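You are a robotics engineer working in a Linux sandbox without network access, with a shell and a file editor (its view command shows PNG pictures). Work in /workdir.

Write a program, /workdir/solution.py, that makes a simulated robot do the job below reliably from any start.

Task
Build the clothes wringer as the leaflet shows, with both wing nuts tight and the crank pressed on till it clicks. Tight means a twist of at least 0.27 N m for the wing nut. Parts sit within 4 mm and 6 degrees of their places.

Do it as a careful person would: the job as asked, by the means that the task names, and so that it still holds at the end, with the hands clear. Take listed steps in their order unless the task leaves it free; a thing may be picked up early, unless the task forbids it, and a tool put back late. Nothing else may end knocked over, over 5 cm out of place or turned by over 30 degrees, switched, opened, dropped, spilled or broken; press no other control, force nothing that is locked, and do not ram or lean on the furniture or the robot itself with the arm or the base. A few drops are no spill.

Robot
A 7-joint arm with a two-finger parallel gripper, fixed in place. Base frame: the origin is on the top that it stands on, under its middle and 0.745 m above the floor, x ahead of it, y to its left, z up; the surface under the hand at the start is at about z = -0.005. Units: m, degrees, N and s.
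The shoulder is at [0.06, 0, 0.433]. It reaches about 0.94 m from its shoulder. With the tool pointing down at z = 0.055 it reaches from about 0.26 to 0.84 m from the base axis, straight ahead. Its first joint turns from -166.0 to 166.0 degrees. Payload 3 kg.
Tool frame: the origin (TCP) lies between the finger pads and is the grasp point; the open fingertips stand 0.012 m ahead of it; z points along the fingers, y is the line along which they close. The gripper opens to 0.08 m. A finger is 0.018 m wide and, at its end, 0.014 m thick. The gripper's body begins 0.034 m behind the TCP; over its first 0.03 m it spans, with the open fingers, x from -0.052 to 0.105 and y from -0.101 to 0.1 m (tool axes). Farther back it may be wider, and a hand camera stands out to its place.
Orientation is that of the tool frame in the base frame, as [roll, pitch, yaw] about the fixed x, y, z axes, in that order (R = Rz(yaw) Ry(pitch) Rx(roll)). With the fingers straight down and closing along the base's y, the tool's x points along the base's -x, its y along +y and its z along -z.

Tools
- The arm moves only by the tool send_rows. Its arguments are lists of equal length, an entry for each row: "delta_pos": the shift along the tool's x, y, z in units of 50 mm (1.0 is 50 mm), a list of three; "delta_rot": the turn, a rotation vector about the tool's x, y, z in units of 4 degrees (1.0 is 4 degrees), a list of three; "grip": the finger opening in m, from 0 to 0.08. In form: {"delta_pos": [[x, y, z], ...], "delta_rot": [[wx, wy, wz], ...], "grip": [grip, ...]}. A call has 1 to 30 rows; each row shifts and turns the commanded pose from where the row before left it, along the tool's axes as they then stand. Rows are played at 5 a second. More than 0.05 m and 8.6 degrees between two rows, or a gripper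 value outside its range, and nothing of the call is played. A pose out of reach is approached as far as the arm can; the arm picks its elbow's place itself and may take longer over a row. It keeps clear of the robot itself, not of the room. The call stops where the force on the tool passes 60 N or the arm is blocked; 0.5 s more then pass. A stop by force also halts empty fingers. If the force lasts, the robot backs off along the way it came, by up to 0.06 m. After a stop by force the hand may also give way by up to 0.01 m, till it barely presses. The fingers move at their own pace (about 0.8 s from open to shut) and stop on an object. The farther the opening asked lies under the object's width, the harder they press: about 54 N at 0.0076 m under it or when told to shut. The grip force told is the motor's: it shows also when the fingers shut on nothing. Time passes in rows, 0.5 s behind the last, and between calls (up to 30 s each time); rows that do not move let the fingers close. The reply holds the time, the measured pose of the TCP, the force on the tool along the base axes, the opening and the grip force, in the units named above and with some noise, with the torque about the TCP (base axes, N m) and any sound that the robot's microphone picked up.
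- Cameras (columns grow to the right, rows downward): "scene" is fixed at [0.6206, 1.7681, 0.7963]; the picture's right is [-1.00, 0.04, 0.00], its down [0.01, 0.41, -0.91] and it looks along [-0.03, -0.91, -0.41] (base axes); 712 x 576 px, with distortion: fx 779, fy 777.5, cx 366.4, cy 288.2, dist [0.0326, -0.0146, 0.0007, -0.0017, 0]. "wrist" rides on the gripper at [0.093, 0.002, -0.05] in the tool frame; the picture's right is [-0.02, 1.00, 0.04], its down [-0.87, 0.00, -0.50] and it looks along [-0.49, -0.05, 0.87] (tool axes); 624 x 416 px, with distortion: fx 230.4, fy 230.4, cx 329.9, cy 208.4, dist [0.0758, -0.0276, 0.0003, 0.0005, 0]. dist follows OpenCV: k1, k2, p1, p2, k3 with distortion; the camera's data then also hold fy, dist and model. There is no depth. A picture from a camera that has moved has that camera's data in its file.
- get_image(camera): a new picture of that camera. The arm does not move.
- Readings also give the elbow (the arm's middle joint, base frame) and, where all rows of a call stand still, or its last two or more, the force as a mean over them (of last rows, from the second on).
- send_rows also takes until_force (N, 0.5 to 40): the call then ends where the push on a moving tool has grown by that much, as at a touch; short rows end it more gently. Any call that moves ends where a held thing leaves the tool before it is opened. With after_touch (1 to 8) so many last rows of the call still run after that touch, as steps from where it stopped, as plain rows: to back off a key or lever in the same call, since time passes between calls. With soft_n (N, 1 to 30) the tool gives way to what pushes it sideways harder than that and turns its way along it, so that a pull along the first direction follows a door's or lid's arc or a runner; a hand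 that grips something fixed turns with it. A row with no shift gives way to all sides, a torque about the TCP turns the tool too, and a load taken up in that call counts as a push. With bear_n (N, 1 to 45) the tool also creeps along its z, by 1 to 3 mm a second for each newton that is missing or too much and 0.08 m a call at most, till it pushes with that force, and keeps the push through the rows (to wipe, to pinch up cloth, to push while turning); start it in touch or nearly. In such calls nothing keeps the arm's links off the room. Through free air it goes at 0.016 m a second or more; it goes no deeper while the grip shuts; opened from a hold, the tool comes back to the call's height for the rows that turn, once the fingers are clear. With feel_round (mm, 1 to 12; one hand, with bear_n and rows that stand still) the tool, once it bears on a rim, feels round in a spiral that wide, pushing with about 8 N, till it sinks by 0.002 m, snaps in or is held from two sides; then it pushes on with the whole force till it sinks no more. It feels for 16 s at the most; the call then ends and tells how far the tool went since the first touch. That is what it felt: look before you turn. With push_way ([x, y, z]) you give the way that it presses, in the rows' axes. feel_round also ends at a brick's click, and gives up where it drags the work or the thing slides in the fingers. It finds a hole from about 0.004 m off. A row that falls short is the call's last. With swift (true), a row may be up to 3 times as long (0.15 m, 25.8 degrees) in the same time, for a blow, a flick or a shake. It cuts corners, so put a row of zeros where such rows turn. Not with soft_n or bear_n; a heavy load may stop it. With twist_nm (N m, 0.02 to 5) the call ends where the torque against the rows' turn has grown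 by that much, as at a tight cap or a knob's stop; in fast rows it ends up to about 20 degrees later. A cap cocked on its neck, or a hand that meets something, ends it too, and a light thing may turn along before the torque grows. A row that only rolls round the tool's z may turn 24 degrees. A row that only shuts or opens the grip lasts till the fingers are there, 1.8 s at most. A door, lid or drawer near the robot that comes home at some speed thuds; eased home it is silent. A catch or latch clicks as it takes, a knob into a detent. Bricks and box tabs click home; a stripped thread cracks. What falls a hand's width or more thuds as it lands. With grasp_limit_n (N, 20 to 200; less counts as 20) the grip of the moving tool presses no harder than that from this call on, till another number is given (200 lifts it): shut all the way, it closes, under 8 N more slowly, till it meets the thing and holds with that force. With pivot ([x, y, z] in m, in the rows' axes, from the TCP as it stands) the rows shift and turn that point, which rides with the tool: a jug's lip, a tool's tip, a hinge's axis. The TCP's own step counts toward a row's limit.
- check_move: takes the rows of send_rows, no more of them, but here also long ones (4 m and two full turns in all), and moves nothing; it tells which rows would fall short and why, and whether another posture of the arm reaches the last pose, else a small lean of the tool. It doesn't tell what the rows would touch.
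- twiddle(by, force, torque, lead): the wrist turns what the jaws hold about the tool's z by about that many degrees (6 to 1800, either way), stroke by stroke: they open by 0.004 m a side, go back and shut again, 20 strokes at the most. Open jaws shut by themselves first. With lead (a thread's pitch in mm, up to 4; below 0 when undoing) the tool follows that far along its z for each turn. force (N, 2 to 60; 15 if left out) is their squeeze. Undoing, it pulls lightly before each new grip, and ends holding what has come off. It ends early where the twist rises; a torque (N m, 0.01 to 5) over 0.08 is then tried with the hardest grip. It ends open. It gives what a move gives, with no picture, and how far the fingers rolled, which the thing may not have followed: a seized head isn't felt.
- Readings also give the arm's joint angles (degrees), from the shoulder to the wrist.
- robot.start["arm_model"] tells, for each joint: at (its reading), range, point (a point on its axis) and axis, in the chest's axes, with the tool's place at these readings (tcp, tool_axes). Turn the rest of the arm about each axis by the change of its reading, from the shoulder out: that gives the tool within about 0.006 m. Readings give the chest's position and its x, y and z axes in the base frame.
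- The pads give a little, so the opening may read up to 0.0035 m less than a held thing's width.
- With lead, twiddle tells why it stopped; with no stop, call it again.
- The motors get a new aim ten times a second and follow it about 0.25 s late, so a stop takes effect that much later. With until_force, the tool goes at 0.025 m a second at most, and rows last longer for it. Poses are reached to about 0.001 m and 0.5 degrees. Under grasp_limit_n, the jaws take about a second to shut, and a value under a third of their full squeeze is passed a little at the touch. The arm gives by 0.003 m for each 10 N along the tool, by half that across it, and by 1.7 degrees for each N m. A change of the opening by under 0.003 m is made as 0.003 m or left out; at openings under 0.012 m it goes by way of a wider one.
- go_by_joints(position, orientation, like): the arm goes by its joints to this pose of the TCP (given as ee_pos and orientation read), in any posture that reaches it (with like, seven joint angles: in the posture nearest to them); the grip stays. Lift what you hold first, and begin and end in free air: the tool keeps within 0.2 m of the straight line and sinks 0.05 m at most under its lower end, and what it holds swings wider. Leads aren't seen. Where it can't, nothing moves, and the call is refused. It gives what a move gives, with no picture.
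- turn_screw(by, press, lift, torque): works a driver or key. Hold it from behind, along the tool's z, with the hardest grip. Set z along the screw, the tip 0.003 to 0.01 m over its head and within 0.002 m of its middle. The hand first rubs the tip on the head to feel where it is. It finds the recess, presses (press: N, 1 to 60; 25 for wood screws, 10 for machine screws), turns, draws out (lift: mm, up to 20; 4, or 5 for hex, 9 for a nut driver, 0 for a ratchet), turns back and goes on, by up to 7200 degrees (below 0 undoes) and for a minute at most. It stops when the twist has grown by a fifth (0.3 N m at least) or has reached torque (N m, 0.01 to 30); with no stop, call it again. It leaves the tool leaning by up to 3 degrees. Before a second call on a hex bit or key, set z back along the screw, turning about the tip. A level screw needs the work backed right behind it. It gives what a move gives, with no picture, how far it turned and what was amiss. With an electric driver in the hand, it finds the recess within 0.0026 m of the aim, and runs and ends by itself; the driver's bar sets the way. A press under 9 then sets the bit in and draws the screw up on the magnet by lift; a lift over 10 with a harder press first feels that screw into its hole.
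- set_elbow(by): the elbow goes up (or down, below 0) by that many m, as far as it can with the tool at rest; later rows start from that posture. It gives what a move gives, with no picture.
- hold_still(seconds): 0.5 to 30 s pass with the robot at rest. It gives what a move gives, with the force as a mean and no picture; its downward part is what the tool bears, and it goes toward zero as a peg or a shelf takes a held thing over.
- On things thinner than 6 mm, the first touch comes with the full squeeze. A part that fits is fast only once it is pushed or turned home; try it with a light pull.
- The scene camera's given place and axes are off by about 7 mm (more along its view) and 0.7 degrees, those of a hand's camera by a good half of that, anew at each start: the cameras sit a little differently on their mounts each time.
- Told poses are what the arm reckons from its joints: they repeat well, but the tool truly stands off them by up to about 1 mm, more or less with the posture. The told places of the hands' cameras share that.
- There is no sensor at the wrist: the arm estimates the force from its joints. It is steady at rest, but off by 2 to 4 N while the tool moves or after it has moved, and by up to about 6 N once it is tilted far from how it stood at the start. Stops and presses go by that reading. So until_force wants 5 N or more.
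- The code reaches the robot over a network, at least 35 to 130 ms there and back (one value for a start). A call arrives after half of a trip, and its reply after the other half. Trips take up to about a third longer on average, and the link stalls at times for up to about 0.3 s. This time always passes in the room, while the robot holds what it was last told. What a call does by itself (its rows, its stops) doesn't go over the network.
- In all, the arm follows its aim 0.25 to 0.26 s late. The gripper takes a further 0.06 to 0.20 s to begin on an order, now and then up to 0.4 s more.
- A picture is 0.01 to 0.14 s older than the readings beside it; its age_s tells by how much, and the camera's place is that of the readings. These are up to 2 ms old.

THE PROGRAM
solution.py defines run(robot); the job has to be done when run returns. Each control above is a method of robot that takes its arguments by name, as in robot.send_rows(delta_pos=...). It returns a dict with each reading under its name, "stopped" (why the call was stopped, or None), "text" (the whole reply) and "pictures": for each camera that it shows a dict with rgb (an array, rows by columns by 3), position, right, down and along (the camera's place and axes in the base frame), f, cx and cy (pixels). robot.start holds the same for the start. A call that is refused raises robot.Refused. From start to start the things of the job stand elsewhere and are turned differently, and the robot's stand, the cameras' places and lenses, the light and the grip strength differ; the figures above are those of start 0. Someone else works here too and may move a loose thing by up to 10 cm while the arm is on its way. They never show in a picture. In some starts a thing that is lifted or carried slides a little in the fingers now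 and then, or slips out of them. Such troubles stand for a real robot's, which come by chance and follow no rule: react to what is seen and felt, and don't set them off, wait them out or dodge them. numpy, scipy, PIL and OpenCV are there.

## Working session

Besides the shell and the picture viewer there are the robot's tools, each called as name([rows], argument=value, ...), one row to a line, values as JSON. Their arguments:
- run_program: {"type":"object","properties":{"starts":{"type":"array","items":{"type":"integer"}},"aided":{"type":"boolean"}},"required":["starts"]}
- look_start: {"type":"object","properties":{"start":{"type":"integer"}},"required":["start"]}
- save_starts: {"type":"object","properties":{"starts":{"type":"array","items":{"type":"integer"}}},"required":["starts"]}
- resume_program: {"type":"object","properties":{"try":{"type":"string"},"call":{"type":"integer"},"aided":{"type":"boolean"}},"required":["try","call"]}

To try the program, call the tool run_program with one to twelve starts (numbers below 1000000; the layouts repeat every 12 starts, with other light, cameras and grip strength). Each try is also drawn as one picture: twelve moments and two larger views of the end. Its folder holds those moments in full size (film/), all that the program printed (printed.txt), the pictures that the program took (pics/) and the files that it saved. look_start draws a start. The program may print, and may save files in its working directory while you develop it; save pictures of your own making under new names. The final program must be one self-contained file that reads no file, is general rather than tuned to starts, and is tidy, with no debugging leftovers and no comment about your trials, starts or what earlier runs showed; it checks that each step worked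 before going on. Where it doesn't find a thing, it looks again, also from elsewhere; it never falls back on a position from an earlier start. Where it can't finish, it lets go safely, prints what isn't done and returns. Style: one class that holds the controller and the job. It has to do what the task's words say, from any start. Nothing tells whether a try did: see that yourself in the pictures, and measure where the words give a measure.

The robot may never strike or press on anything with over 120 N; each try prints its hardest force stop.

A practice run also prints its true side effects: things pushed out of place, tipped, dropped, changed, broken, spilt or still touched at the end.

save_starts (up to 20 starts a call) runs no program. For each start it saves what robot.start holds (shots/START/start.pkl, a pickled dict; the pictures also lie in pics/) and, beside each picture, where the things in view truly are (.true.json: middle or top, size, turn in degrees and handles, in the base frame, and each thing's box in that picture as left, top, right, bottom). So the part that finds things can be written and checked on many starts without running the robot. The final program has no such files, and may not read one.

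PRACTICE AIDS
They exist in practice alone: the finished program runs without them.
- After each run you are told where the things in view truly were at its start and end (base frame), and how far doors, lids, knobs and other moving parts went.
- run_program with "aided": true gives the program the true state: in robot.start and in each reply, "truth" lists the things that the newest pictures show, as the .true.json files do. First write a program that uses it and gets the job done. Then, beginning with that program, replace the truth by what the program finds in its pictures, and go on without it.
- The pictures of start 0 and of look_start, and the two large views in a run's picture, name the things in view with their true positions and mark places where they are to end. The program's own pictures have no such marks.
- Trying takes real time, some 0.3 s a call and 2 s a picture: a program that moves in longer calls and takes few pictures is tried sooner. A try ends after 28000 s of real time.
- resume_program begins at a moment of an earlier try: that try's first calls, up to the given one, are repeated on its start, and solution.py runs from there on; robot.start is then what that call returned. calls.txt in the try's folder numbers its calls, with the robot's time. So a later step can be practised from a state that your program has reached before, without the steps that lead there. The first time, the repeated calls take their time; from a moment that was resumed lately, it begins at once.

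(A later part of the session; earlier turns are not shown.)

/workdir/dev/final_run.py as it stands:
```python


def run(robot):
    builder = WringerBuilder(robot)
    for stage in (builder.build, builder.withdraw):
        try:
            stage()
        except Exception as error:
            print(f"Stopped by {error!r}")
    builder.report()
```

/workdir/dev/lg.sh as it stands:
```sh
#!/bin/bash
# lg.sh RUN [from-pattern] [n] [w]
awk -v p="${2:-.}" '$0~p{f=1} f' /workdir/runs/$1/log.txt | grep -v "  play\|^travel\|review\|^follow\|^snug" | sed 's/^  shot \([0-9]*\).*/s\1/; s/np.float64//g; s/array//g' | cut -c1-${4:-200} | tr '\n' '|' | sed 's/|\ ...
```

resume_program(try="056_start323", call=617, aided=true)

```text
start 323: the program ran to its end; ended at 1251 s after 31 calls; force stops 0; side effects: none; picture: runs/059_start323/film.png
truly, at the start (base frame, m): drip pan middle [0.691, 0.351, 0.017], turned -18.0 degrees; drive roller middle [0.796, 0.12, 0.029], turned -35.0 degrees; top roller middle [0.728, 0.155, 0.029], turned -35.0 degrees; top bar middle [0.886, 0.004, 0.022], turned -133.0 degrees; feed shelf middle [0.504, 0.447, 0.019], turned -40.0 degrees; bearing fork middle [0.322, 0.477, 0.037], turned 162.0 degrees; pressure block middle [0.201, 0.31, 0.013], turned -91.0 degrees; coil spring middle [0.223, 0.502, 0.008], turned 10.0 degrees; cloth guide middle [0.337, 0.313, 0.018], turned 137.0 degrees; steel washer middle [0.285, 0.513, 0.016], turned 156.0 degrees; bearing fork middle [0.358, 0.402, 0.037], turned -73.0 degrees; pressure block middle [0.45, 0.576, 0.01], turned -88.0 degrees; coil spring middle [0.187, 0.523, 0.008], turned -81.0 degrees; cloth guide middle [0.388, 0.449, 0.018], turned 70.0 degrees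; steel washer middle [0.324, 0.577, 0.016], turned 151.0 degrees; wringer crank middle [0.554, 0.484, 0.014], turned -23.0 degrees
truly, at the end (base frame, m): drip pan middle [0.539, 0.219, 0.028], turned 145.0 degrees; drive roller middle [0.53, 0.224, 0.065], turned 55.0 degrees; top roller middle [0.536, 0.219, 0.102], turned -125.0 degrees; top bar middle [0.536, 0.219, 0.159], turned 145.0 degrees; feed shelf middle [0.566, 0.262, 0.075], turned -35.0 degrees; bearing fork middle [0.454, 0.277, 0.078], turned -35.0 degrees; pressure block middle [0.621, 0.161, 0.12], turned 145.0 degrees; coil spring middle [0.621, 0.161, 0.134], turned -60.0 degrees; cloth guide middle [0.337, 0.313, 0.018], turned 136.0 degrees; steel washer middle [0.608, 0.144, 0.157], turned -120.0 degrees; bearing fork middle [0.62, 0.161, 0.078], turned -35.0 degrees; pressure block middle [0.454, 0.278, 0.12], turned 145.0 degrees; coil spring middle [0.454, 0.277, 0.134], turned -26.0 degrees; cloth guide middle [0.388, 0.449, 0.018], turned 70.0 degrees; steel washer middle [0.465, 0.294, 0.157], turned -124.0 degrees; wringer crank middle [0.555, 0.484, 0.013], turned -21.0 degrees
done True
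```

```bash
cd /workdir; bash dev/lg.sh 059_start323 "CHECK 14 " 44 200; echo '[(7,22,0),(5,5,3)]' > dev/gap.txt
```

```text
== CHECK 14 call 617 real 1 cpu 1 sim 1185.8
plan shelf moves 1 cost 12.9 at [ 156.4 -167.7    7.5] up [-0. -0.  1.] l14 h355 > l34 h360 drop 21 w35 G[ 0.  -2.3 13.4] |s1|s2
inspect shelf 0.98 (0.76, 0.97, 0.1) moved [-0.2  0.6 -0.1] 0.2 TRUE[ 0.7  0.3 -0.5] tilt 0
took shelf width 34.9 33.3 [-0.3 -0.5 -0.4] 47.1|s3
hold shelf 0.5 [ 0.  -0.1  0.2] [0.3 0.1 0. ] [0.57, 0.6] TRUE[ 1.1 -0.2  0.5] tilt 20 TRUE[ 1.1 -0.2  0.4] tilt 20
INJECT
DROPPED shelf 0.0 0.0333|s4|s5|s6|s7|s8
SEEK shelf 5 [((0.46), ([  2.3, -28.2,  33.4])), ((0.4), ([  46.2, -229.5,   21.3]))]|s9
seen shelf 1 [0.66, 0.66, 0.66] [ 0.6 -0.1  0.3] 0.3 merit 0.83 seat TRUE[0.3 0.1 0. ] tilt 0|
```

resume_program(try="056_start323", call=617, aided=true)

```text
start 323: the program ran to its end; ended at 1654 s after 196 calls; force stops 0; side effects: none; picture: runs/060_start323/film.png
truly, at the start (base frame, m): drip pan middle [0.691, 0.351, 0.017], turned -18.0 degrees; drive roller middle [0.796, 0.12, 0.029], turned -35.0 degrees; top roller middle [0.728, 0.155, 0.029], turned -35.0 degrees; top bar middle [0.886, 0.004, 0.022], turned -133.0 degrees; feed shelf middle [0.504, 0.447, 0.019], turned -40.0 degrees; bearing fork middle [0.322, 0.477, 0.037], turned 162.0 degrees; pressure block middle [0.201, 0.31, 0.013], turned -91.0 degrees; coil spring middle [0.223, 0.502, 0.008], turned 10.0 degrees; cloth guide middle [0.337, 0.313, 0.018], turned 137.0 degrees; steel washer middle [0.285, 0.513, 0.016], turned 156.0 degrees; bearing fork middle [0.358, 0.402, 0.037], turned -73.0 degrees; pressure block middle [0.45, 0.576, 0.01], turned -88.0 degrees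; coil spring middle [0.187, 0.523, 0.008], turned -81.0 degrees; cloth guide middle [0.388, 0.449, 0.018], turned 70.0 degrees; steel washer middle [0.324, 0.577, 0.016], turned 151.0 degrees; wringer crank middle [0.554, 0.484, 0.014], turned -23.0 degrees
truly, at the end (base frame, m): drip pan middle [0.538, 0.217, 0.028], turned 146.0 degrees; drive roller middle [0.53, 0.225, 0.065], turned 55.0 degrees; top roller middle [0.536, 0.219, 0.102], turned -125.0 degrees; top bar middle [0.536, 0.219, 0.159], turned 145.0 degrees; feed shelf middle [0.563, 0.248, 0.035], turned -34.0 degrees; bearing fork middle [0.454, 0.277, 0.078], turned -35.0 degrees; pressure block middle [0.621, 0.161, 0.12], turned 145.0 degrees; coil spring middle [0.621, 0.161, 0.134], turned -61.0 degrees; cloth guide middle [0.337, 0.313, 0.018], turned 136.0 degrees; steel washer middle [0.608, 0.143, 0.157], turned -120.0 degrees; bearing fork middle [0.62, 0.161, 0.078], turned -35.0 degrees; pressure block middle [0.453, 0.278, 0.12], turned 145.0 degrees; coil spring middle [0.454, 0.278, 0.134], turned -26.0 degrees; cloth guide middle [0.388, 0.449, 0.018], turned 70.0 degrees; steel washer middle [0.465, 0.294, 0.157], turned -124.0 degrees; wringer crank middle [0.555, 0.485, 0.013], turned -20.0 degrees
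done False
```

```bash
cd /workdir; bash dev/lg.sh 060_start323 "INJECT" 30 180; grep -A8 "^DRAG" runs/060_start323/log.txt | head -20 | cut -c1-220
```

```text
INJECT
DROPPED shelf 0.0 0.0333|s4|s5|s6|s7|s8
SEEK shelf 5 [((0.86), ([ -5.5, -42.3,  28.5])), ((0.47), ([  62.2, -255. ,    4.2]))]|s9|s10|s11|s12|s13
EXAMINE shelf 5
inspect shelf 0.8 (0.67, 0.5, 0.11) moved [ 0.2  0.1 -0.1] 0.5 TRUE[0.2 0.3 0.6] tilt 90
NO PLAN shelf
DRAG shelf [-24.6  17.1  -0. ]|s14|s15|s16|s17|s18|s19
SEEK shelf 6 [((0.85), ([ -5.6, -42.4,  27.9])), ((0.34), ([  58.6, -211. ,   37.7]))]|s20|s21|s22|s23|s24
EXAMINE shelf 5
inspect shelf 0.8 (0.68, 0.51, 0.11) moved [ 0.5 -0.   0.4] 0.9 TRUE[-0.2  0.2  0.4] tilt 90
NO PLAN shelf
DRAG shelf [-24.6  17.1  -0. ]|s25|s26|s27|s28|s29|s30
SEEK shelf 6 [((0.85), ([ -5.4, -42.4,  27.8])), ((0.36), ([  74.1, -224.2,   24.5])), ((0.33), ([  86.7, -187. ,   18.9]))]|s31|s32|s33|s34|s35
EXAMINE shelf 5
inspect shelf 0.81 (0.71, 0.5, 0.11) moved [ 0.1 -0.1  0.4] 0.3 TRUE[0.2 0.4 0.4] tilt 90
NO PLAN shelf
DRAG shelf [-24.6  17.1  -0. ]|s36|s37|s38|s39|s40|s41
SEEK shelf 6 [((0.86), ([ -5.7, -42.5,  28.4])), ((0.38), ([  53.5, -212.8,   36.3])), ((0.35), ([-146.6, -238.8,   13.7]))]|s42|s43|s44|s45|s46
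EXAMINE shelf 5
inspect shelf 0.81 (0.71, 0.52, 0.11) moved [0. 0. 0.] 0.0 TRUE[0.  0.4 0.6] tilt 90
NO PLAN shelf
DRAG shelf [-24.6  17.1  -0. ]|s47|s48|s49|s50|s51|s52
SEEK shelf 6 [((0.85), ([ -5.7, -42.3,  27.5])), ((0.4), ([ 115.8, -213.6,   35.6])), ((0.39), ([  56.5, -215. ,   34.4]))]|s53|s54|s55|s56|s57
EXAMINE shelf 5
inspect shelf 0.81 (0.7, 0.51, 0.11) moved [0.1 0.1 0.7] 0.3 TRUE[0.  0.4 0.4] tilt 90
NO PLAN shelf
DRAG shelf [-24.6  17.1  -0. ]|s58|s59|s60|s61|s62|s63
SEEK shelf 6 [((0.85), ([ -5.7, -42.4,  27.8])), ((0.33), ([  54.6, -215.5,   33.3]))]|s64|s65|s66|s67|s68
EXAMINE shelf 5
inspect shelf 0.79 (0.68, 0.52, 0.11) moved [ 0.3 -0.1  0.3] 0.7 TRUE[-0.2  0.3  0.3] tilt 90
DRAG shelf [-24.6  17.1  -0. ]
  play 2  at [ -50.2 -119.5  129.8] err [-0.1 -0.4 -0.2] 0.23 [-0.8, 0.9, 0.3] open 0.0 q [34.0, 43.0, -8.0, 102.0, 10.0, 36.0, 15.0] 
travel [  1.2 -43.4  70.7] [137, 110] False
  play 19  at [  1.2 -56.1  77.7] err [-0.4 -0.5  0. ] 0.09 [-0.4, 0.3, -2.5] open 0.0 q [38.0, 84.0, -8.0, 39.0, -13.0, 117.0, -21.0] 
  play 7 {'until_force': 10} at [  0.8 -44.1  70.3] err [ 0.4 -0.1 -0.4] 0.17 [1.8, -0.8, -1.1] open 0.0 q [39.0, 79.0, -8.0, 48.0, -13.0, 111.0, -20.0] 
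  play 30 {'until_force': 6} at [  0.6 -44.3  58.2] err [ 1.1  0.2 16.3] 0.21 [1.9, -0.3, -1.0] open 0.0 q [38.0, 82.0, -8.0, 45.0, -13.0, 112.0, -20.0] stopped in row 18: the force on the tool changed by as much as was 
  play 3  at [  0.4 -45.1  58. ] err [0.6 0.5 5.8] 0.19 [2.1, -0.9, 14.2] open 0.0 q [38.0, 82.0, -8.0, 44.0, -13.0, 113.0, -20.0] 
  play 10 {'until_force': 25} at [ 29.9 -45.1  58.2] err [1.  0.3 6. ] 0.22 [0.9, -0.9, 11.8] open 0.0 q [40.0, 78.0, -6.0, 52.0, -12.0, 110.0, -17.0] 
  play 7  at [ 31.7 -43.6  82.1] err [-1.3  0.1 -0.1] 0.1 [0.7, 0.5, -2.1] open 0.0 q [40.0, 73.0, -6.0, 58.0, -12.0, 109.0, -17.0] 
--
DRAG shelf [-24.6  17.1  -0. ]
  play 2  at [ -49.9 -120.   130.4] err [-0.1  0.1  0.3] 0.12 [1.1, 0.1, 0.7] open 0.0 q [46.0, 46.0, -21.0, 101.0, 24.0, 38.0, 6.0] 
travel [  0.6 -43.5  70.7] [137, 110] False
  play 18  at [  1.1 -56.4  77.6] err [-0.6  0.  -0.1] 0.29 [1.6, 0.9, -3.0] open 0.0 q [42.0, 86.0, -18.0, 37.0, -5.0, 117.0, -24.0] 
  play 7 {'until_force': 10} at [  0.1 -44.3  71.2] err [0.4 0.4 0.4] 0.57 [1.4, 1.0, -1.6] open 0.0 q [43.0, 80.0, -17.0, 48.0, -5.0, 111.0, -24.0] 
  play 30 {'until_force': 6} at [ -0.1 -44.7  58.1] err [ 1.3  0.8 16.1] 0.53 [0.9, -1.1, -1.6] open 0.0 q [43.0, 83.0, -17.0, 45.0, -5.0, 111.0, -24.0] stopped in row 18: the force on the tool changed by as much as was 
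  play 3  at [ -0.7 -45.1  58.2] err [0.7 0.  6.1] 0.19 [0.4, -1.5, 12.6] open 0.0 q [43.0, 83.0, -17.0, 44.0, -5.0, 112.0, -23.0] 
  play 10 {'until_force': 25} at [ 29.7 -46.1  57.9] err [0.9 1.1 5.8] 0.1 [1.9, 1.3, 16.0] open 0.0 q [46.0, 79.0, -16.0, 52.0, -4.0, 109.0, -21.0] 
  play 7  at [ 30.1 -43.6  82. ] err [-0.8 -0.7 -0.1] 0.1 [1.0, -0.2, -3.6] open 0.0 q [46.0, 74.0, -16.0, 58.0, -5.0, 108.0, -21.0] 
--
```

```bash
cd /workdir && ls && ls bak && cat mk.sh final.sh && wc -l src/* && ls runs | tail -5
```

```text
bak
dev
final.sh
mk.sh
pics
runs
shots
solution.py
src
start0
v
solution_045.py
solution_050.py
src_028
src_031
src_042
src_044
src_045
src_048
src_049
src_050
src_052
src_056
#!/bin/bash
# mk.sh [run file] [resume state]
cd /workdir; cat src/*.py dev/devlib.py dev/${1:-run_main}.py > solution.py; [ -n "$2" ] && ls /workdir/runs/$2/states/$(printf %04d $3).pkl > dev/resume.txt; python -c "import ast;ast.parse(open('solution.py').read())"
#!/bin/bash
cd /workdir; cat src/*.py dev/final_run.py | grep -v '# DEV$' > solution.py; python -c "import ast;ast.parse(open('solution.py').read())"; grep -n "log(\"\|DEV\|show(" solution.py; wc -l solution.py; awk 'length>130' solution.py | wc -l
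   199 src/a_geom.py
   128 src/b_shapes.py
   194 src/b_tkinds.py
   235 src/c_vision.py
   111 src/d_find.py
   164 src/e_arm.py
   355 src/f_see.py
   346 src/g_plan.py
   470 src/h_act.py
  2202 total
057_start323
058_start323
059_start323
060_start323
x
```

```bash
cd /workdir && diff -ru bak/src_056 src | head -400
```

```text
diff -ru bak/src_056/a_geom.py src/a_geom.py
--- bak/src_056/a_geom.py	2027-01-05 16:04:49.251124805 +0000
+++ src/a_geom.py	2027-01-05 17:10:41.905918552 +0000
@@ -1,5 +1,6 @@
 """Builds the hand clothes wringer from its kit, step by step as its leaflet shows."""
-from itertools import takewhile
+from contextlib import suppress
+from itertools import islice, takewhile
 from types import SimpleNamespace as Record
 
 import cv2
diff -ru bak/src_056/e_arm.py src/e_arm.py
--- bak/src_056/e_arm.py	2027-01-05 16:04:49.251001105 +0000
+++ src/e_arm.py	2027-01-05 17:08:36.962977576 +0000
@@ -5,6 +5,7 @@
           (-70, -20, 220, 360, -10), (180, -130, 215, 380, 25), (360, -150, 140, 360, 15), (360, 30, 140, 360, 15),
           (400, -60, 140, 270, 15), (240, 20, 150, 270, 15), (250, -170, 140, 270, 15), (370, -130, 140, 200, 15),
           (300, 20, 150, 190, 15)]
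+FRONT = [(50, -120, 130, 320, 0), (-50, -120, 130, 220, 0)]  # and for looking into the frame
 LOOKOUT = 0.28  # the height from which the frame is looked for
 HOUSING_ASIDE, HOUSING_RADIUS = 0.075, 0.055  # the round housing on one side of the wrist joint
 SLIGHT_TURN = 25  # degrees: a turn of the hand that is always made the short way round
diff -ru bak/src_056/f_see.py src/f_see.py
--- bak/src_056/f_see.py	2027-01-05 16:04:49.251077615 +0000
+++ src/f_see.py	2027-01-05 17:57:36.679700644 +0000
@@ -111,8 +111,10 @@
                                for p in self.parts if p is not but and p.T is not None]
 
     def explained(self, kind, view, others):
-        """The pixels whose colour is owed to other things; the shelf's are left out if the part can lie on it."""
-        return covered(view, [thing for thing in others if kind.large or thing[0] is not self.kinds["shelf"].solid])
+        """The pixels whose colour is owed to other things, but for those that a fallen part may well lie on."""
+        under = [self.stand[0], self.kinds["pan"].solid] if kind.name == "shelf" else []
+        under += [] if kind.large else [self.kinds["shelf"].solid]
+        return covered(view, [thing for thing in others if not any(thing[0] is s for s in under)])
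 
     def likely_places(self, kind, views, others, count):
         """The places where the pictures agree most on something of the kind's colour that isn't known yet.
@@ -247,6 +249,11 @@
             stances.reverse()
         return [self.picture() for T in stances if self.travel(T)]
 
+    def look_into_frame(self, place):
+        """Pictures from the front, if a place lies over the frame's foot."""
+        x, y, _ = apply(inverse(self.frame), place)
+        return self.look_from(FRONT) if abs(x) < 0.12 and -0.09 < y < 0.02 else []
+
     def lose(self, part, surely=True):
         """Notes that a part is not where it was thought to be."""
         log("LOST", part.kind.name)  # DEV
@@ -309,7 +316,7 @@
     def examine(self, part):
         """Makes sure how a loose part lies, by close looks from several sides."""
         self.grip, middle = 0.08, apply(part.T, part.kind.solid.middle)
-        views = self.look_round(middle, 150 if part.kind.large else 80, 3)
+        views = self.look_round(middle, 150 if part.kind.large else 80, 3) + self.look_into_frame(middle)
         log("EXAMINE", part.kind.name, len(views))  # DEV
         if len(views) > 1:
             self.confirm(part, part.T, views)
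@@ -331,7 +338,7 @@
             if part.T is None and part.near is not None:
                 self.grip = 0.08
                 place, part.near, part.sought = np.r_[part.near[:2], self.floors[1]], None, False
-                seek(self.look_round(place, 200 if part.kind.large else 125))
+                seek(self.look_round(place, 200 if part.kind.large else 125) + self.look_into_frame(place))
         missing = [part for part in self.parts if kind and part.T is None
                    and (not part.sought or part.kind is kind and not self.loose(kind))]
         for part in missing:
diff -ru bak/src_056/g_plan.py src/g_plan.py
--- bak/src_056/g_plan.py	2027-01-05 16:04:49.251095055 +0000
+++ src/g_plan.py	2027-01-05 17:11:46.744298628 +0000
@@ -81,13 +81,32 @@
                     return way
         return None
 
+    def get_free(self):
+        """The nearest pose in free air; where no straight line leads to one, the tool first feels its way upward."""
+        heights = np.arange(self.tool[2, 3] + 0.03, self.frame[2, 3] + 0.27, 0.03).tolist()
+        while (free := self.way_out(self.aim)) is None and heights:
+            log("NO WAY OUT")  # DEV
+            if self.feel(raised(self.tool, heights.pop(0) - self.tool[2, 3]), 10) > 0.01:
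+                break
+        return self.aim if free is None else free
+
+    def unfold(self):
+        """Swings the shoulder back, high over the work, once the elbow has gone over it: it would run into its stops."""
+        free = self.get_free()
+        self.move(free, raised(free, 0.4 - free[2, 3]), rest=1)
+        roll = self.posture(self.tool).roll + self.roll_middle
+        like = [float(a) for a in (np.degrees(np.arctan2(self.tool[1, 3], self.tool[0, 3])), 10, 0, 120, 0, 50, roll)]
+        with suppress(self.robot.Refused):
+            self.note(self.robot.go_by_joints(position=self.reply["ee_pos"], orientation=self.reply["orientation"],
+                                              like=like))
+        log("UNFOLD", like, self.joints, self.reply["text"][:300])  # DEV
+        self.aim = self.tool
+
     def travel(self, goal):
         """Goes to a tool pose, over and around things and feeling its way in; tells whether the tool arrived."""
-        start, end = self.way_out(self.aim), self.way_out(goal)
-        if start is None:
-            log("NO WAY OUT")  # DEV
-            self.feel(raised(self.tool, max(0, self.frame[2, 3] + 0.25 - self.tool[2, 3])), 10)
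-            start = self.aim
+        if self.joints[1] < 0 and abs(self.joints[2]) > 90:
+            self.unfold()
+        start, end = self.get_free(), self.way_out(goal)
         way = None if end is None else self.route(start, end)
         log("travel", apply(inverse(self.frame), goal[:3, 3]) / MM, way and [int(T[2, 3] / MM) for T in way], end is None)  # DEV
         if way is None:
@@ -271,26 +290,31 @@
     def plan_drag(self, part):
         """Where the shut fingertips can bear on a part that can't be grasped, and a way to draw it that frees it."""
         def clear(way):
-            return all(gap((s, shift(way * u + EZ * 3 * MM) @ part.T), thing, MM) > 0
+            return all(gap((s, shift(way * u + EZ * 3 * MM) @ part.T), thing, MM) > gap((s, part.T), thing, MM) - 2 * MM
                        for u in (0.3, 0.6, 1) for thing in things)
 
         def drawback(way):
-            return abs(norm(middle + way) - 0.6) - self.within_reach(part.kind, shift(way) @ part.T, things)
+            off_frame = min(norm(middle + way - self.frame[:3, 3]), 0.25)
+            return abs(norm(middle + way) - 0.6) - off_frame - self.within_reach(part.kind, shift(way) @ part.T, things)
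+
+        def possible(T):
+            return self.strain(T) < np.inf and self.crowding(T, 0, things) < np.inf
 
         s, things = part.kind.solid, self.obstacles(part)
         points, middle = apply(part.T, s.points), apply(part.T, s.middle)
-        ways = (turn(EZ, a)[:3, 0] * length for length in (0.06, 0.03) for a in range(0, 360, 30))
-        ways = sorted(filter(clear, ways), key=drawback)
-        spots = (points + unit(middle - points) * 8 * MM)[::len(points) // 60 + 1]
-        spots[:, 2] = [points[np.linalg.norm((points - spot)[:, :2], axis=1) < 0.02, 2].max() for spot in spots]
-        tools = np.array([shift(spot + EZ * 9 * MM * np.sin(np.radians(abs(lean))))
-                          @ turn(EZ, heading) @ turn(EY, 180 + lean) @ at_mm(0, 0, -12)
-                          for spot in spots for heading in range(0, 360, 30) for lean in (0, 20, -20, 40, -40)])
+        headings = [pose(self.frame[:3, :3], 0) @ turn(EZ, a) for a in range(0, 360, 30)]
+        ways = sorted(filter(clear, (T[:3, 0] * length for length in (0.06, 0.03) for T in headings)), key=drawback)
+        highest = np.where(cdist(points[:, :2], points[:, :2]) < 0.02, points[:, 2], -np.inf).max(1)
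+        tops = points[points[:, 2] > highest - 4 * MM]
+        spots = np.array([tops[near].mean(0) for near in cdist(tops[::len(tops) // 40 + 1], tops) < 0.018])
+        spots += np.clip((tops.mean(0) - spots) * [1, 1, 0], -5 * MM, 5 * MM)
+        tools = np.array([shift(spot) @ T @ turn(EY, 180 + lean) @ at_mm(8.7 * np.sign(lean), 0, -12)
+                          for spot in spots for T in headings for lean in (0, 20, -20, 40, -40, 62, -62)])
         costs = self.strain(tools) + 4 * np.linalg.norm(tools[:, :2, 3] - middle[:2], axis=1) / s.radius
         costs += 3 * sum(np.linalg.norm(tools[:, :3, 3] - T[:3, 3], axis=1) < 0.015 for T in self.shunned)
-        best = [tools[k] for k in np.argsort(costs)[:200] if costs[k] < np.inf]
+        best = list(islice(filter(possible, tools[np.argsort(costs)]), 100))
         return next(((T, way) for way in ways[:6] for T in best
-                     if all(self.strain(P) + self.crowding(P, 0, things) < np.inf for P in (T, shift(way) @ T))), None)
+                     if all(possible(shift(way * u) @ T) for u in (1, 0.3, 0.6))), None)
 
     def plan_next(self, seat):
         """The next move toward filling a seat, or None."""
diff -ru bak/src_056/h_act.py src/h_act.py
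--- bak/src_056/h_act.py	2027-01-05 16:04:49.251152875 +0000
+++ src/h_act.py	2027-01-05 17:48:48.327504307 +0000
@@ -169,6 +169,13 @@
                 break
         return not self.askew and self.travel(goal)
 
+    def last_stop(self, goal, poised):
+        """Where the hold is checked before a part goes down. The shelf comes in low from the front, since the gap
+        behind its pins would swallow it."""
+        if goal.seat and self.held.kind.name == "shelf":
+            return shift(-0.05 * self.frame[:3, 1]) @ poised
+        return poised if self.in_plain_view(poised) else self.way_out(poised)
+
     def deliver(self, goal, firm):
         """Brings the held part to the goal or, failing that, to a free place; gives the goal that it has reached."""
         part, kind = self.held, self.held.kind
@@ -176,7 +183,7 @@
             out = goal.T[:3, 2] if goal.seat and kind.name == "crank" else EZ
             over, hold = 14 * MM + (goal.seat.entry - goal.drop if goal.seat else 0), self.hold
             poised = shift(out * over) @ goal.T @ inverse(hold)
-            stop = poised if self.in_plain_view(poised) else self.way_out(poised)
+            stop = self.last_stop(goal, poised)
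             arrived = stop is not None and not self.askew and self.carry(stop) and not self.askew
             steady = arrived and (not firm or self.check_hold())
             if steady and stop is not poised:
@@ -266,21 +273,21 @@
         return scores[best], fits[best]
 
     def check_seat(self, part, seat):
-        """Looks whether a part sits in its seat, and notes where it is."""
-        views = [self.picture()]
+        """Looks whether a part sits in its seat, and notes where it is. The shelf's lines are easily mimicked."""
+        views, margin = [self.picture()], 0.2 * (part.kind.name == "shelf")
         if self.pushed_frame(views) is not None:
             self.follow_frame()
         for least, more in ((0.33, 2), (SEEN, 0)):
             score, T = self.see_seated(part, seat, views)
             off = norm(apply(T, part.kind.solid.middle * EZ) - apply(seat.T, part.kind.solid.middle * EZ))
-            if score > least and off < 3.7 * MM and abs(T[:3, 2] @ seat.T[:3, 2]) > np.cos(np.radians(6)):
+            if score > least + margin and off < 3.7 * MM and abs(T[:3, 2] @ seat.T[:3, 2]) > np.cos(np.radians(6)):
                 part.T, part.seat = T if part.kind.name in ("nut", "crank") else seat.T, seat
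                 return True
             if more:
                 views += self.look_round(seat.T[:3, 3], 60, more)
         log("NOT SEATED")  # DEV
         part.T = T
-        if score < 0.3:
+        if score < 0.3 + margin:
             self.lose(part)
         return False
 
@@ -302,7 +309,7 @@
         if not plan:
             return False
         on, way = plan
-        self.grip = 0.0
+        self.set_grip(0)
         if not self.travel(raised(on, 0.012)):
             return False
         self.shunned.append(on)
```

```bash
cd /workdir && ./mk.sh run_main && cp -r src bak/src_061 && cat dev/run_main.py && cat dev/ov.sh && sed -n 300,335p src/h_act.py
```

```text
def run(robot):
    b, label = restore(robot)
    try:
        if label is None:
            b.survey()
            log('missing', [p.kind.name for p in b.parts if p.T is None])
        for n, seat in enumerate(b.steps):
            if not seat.done:
                checkpoint(b, n)
                seat.done = b.fit(seat)
                if not seat.done: print('FAILED', n, seat.kind.name); break
        checkpoint(b, 18)
        b.withdraw()
    except Exception:
        log(traceback.format_exc()); print(traceback.format_exc()[-500:])
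#!/bin/bash
# ov.sh RUNNUMBER : one line of events per start
for d in $(ls -d /workdir/runs/$1_start* | sort -V); do echo -n "${d##*_start}: "; grep -E "CHECK|LOST|ASKEW|SHORT|INJECT|SLID|DROP|FAILED|MOVED|NOT SEATED|REPLAN|NO PLAN|NO WAY|missing \['|EXAMINE|TIGHT F|PINCH|Error|crack|Refused" $d/log.txt | sed 's/== CHECK \([0-9]*\) call \([0-9]*\) real \([0-9]*\).*/[\1@\2]/; s/^plan \([a-z]*\).*PINCH/pinch-\1/; s/ASKEW \([a-z]*\).*/ASKEW-\1/; s/SHORT.*/SHORT/; s/DROPPED \([a-z]*\).*/DROP-\1/; s/REPLAN \(.\)[a-z]* \(.\)[a-z]* \(.\).*/R\1\2\3/; s/TAKE FAILED/TF/' | tr '\n' ' ' | python -c "
import sys,re
t=sys.stdin.read()
print(re.sub(r'\[\d+@\d+\] (?=\[\d)','',t)[:${2:-700}])"; done
        if part.T is not None:
            return False
        part.T = seat.T
        return self.check_seat(part, seat)

    def drag(self, part):
        """Draws a part that can't be grasped where it lies to a better place; tells whether that could be tried."""
        plan = self.plan_drag(part)
        log("DRAG", part.kind.name, plan and plan[1] / MM)  # DEV
        if not plan:
            return False
        on, way = plan
        self.set_grip(0)
        if not self.travel(raised(on, 0.012)):
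            return False
        self.shunned.append(on)
        self.steer(raised(on, min(-5 * MM, self.floors[1] + 20 * MM - on[2, 3])), step=MM, until_force=6)
        pressed = raised(self.aim, -6 * MM)
        self.play([pressed] * 3)
        self.play(self.between(pressed, shift(way) @ pressed, 0.004, 3), until_force=25)
        self.steer(raised(self.tool, 0.03), step=0.008)
        self.lose_fallen(part)
        return True

    def carry_out(self, plan):
        """Makes a planned move; tells whether it has filled a seat."""
        log("plan", plan.part.kind.name, describe(self, plan))  # DEV
        goal = self.inspect(plan) and self.take(plan) and self.deliver(plan.goal, plan.grasp.firm)
        if not goal:
            return False
        fast = not (goal.seat and plan.part.kind.name == "crank") or self.press_on(goal.seat)
        if self.held is None:
            return False
        self.let_go(bool(goal.seat and goal.tilt))
        if not goal.seat:
            plan.part.T = goal.rest
```

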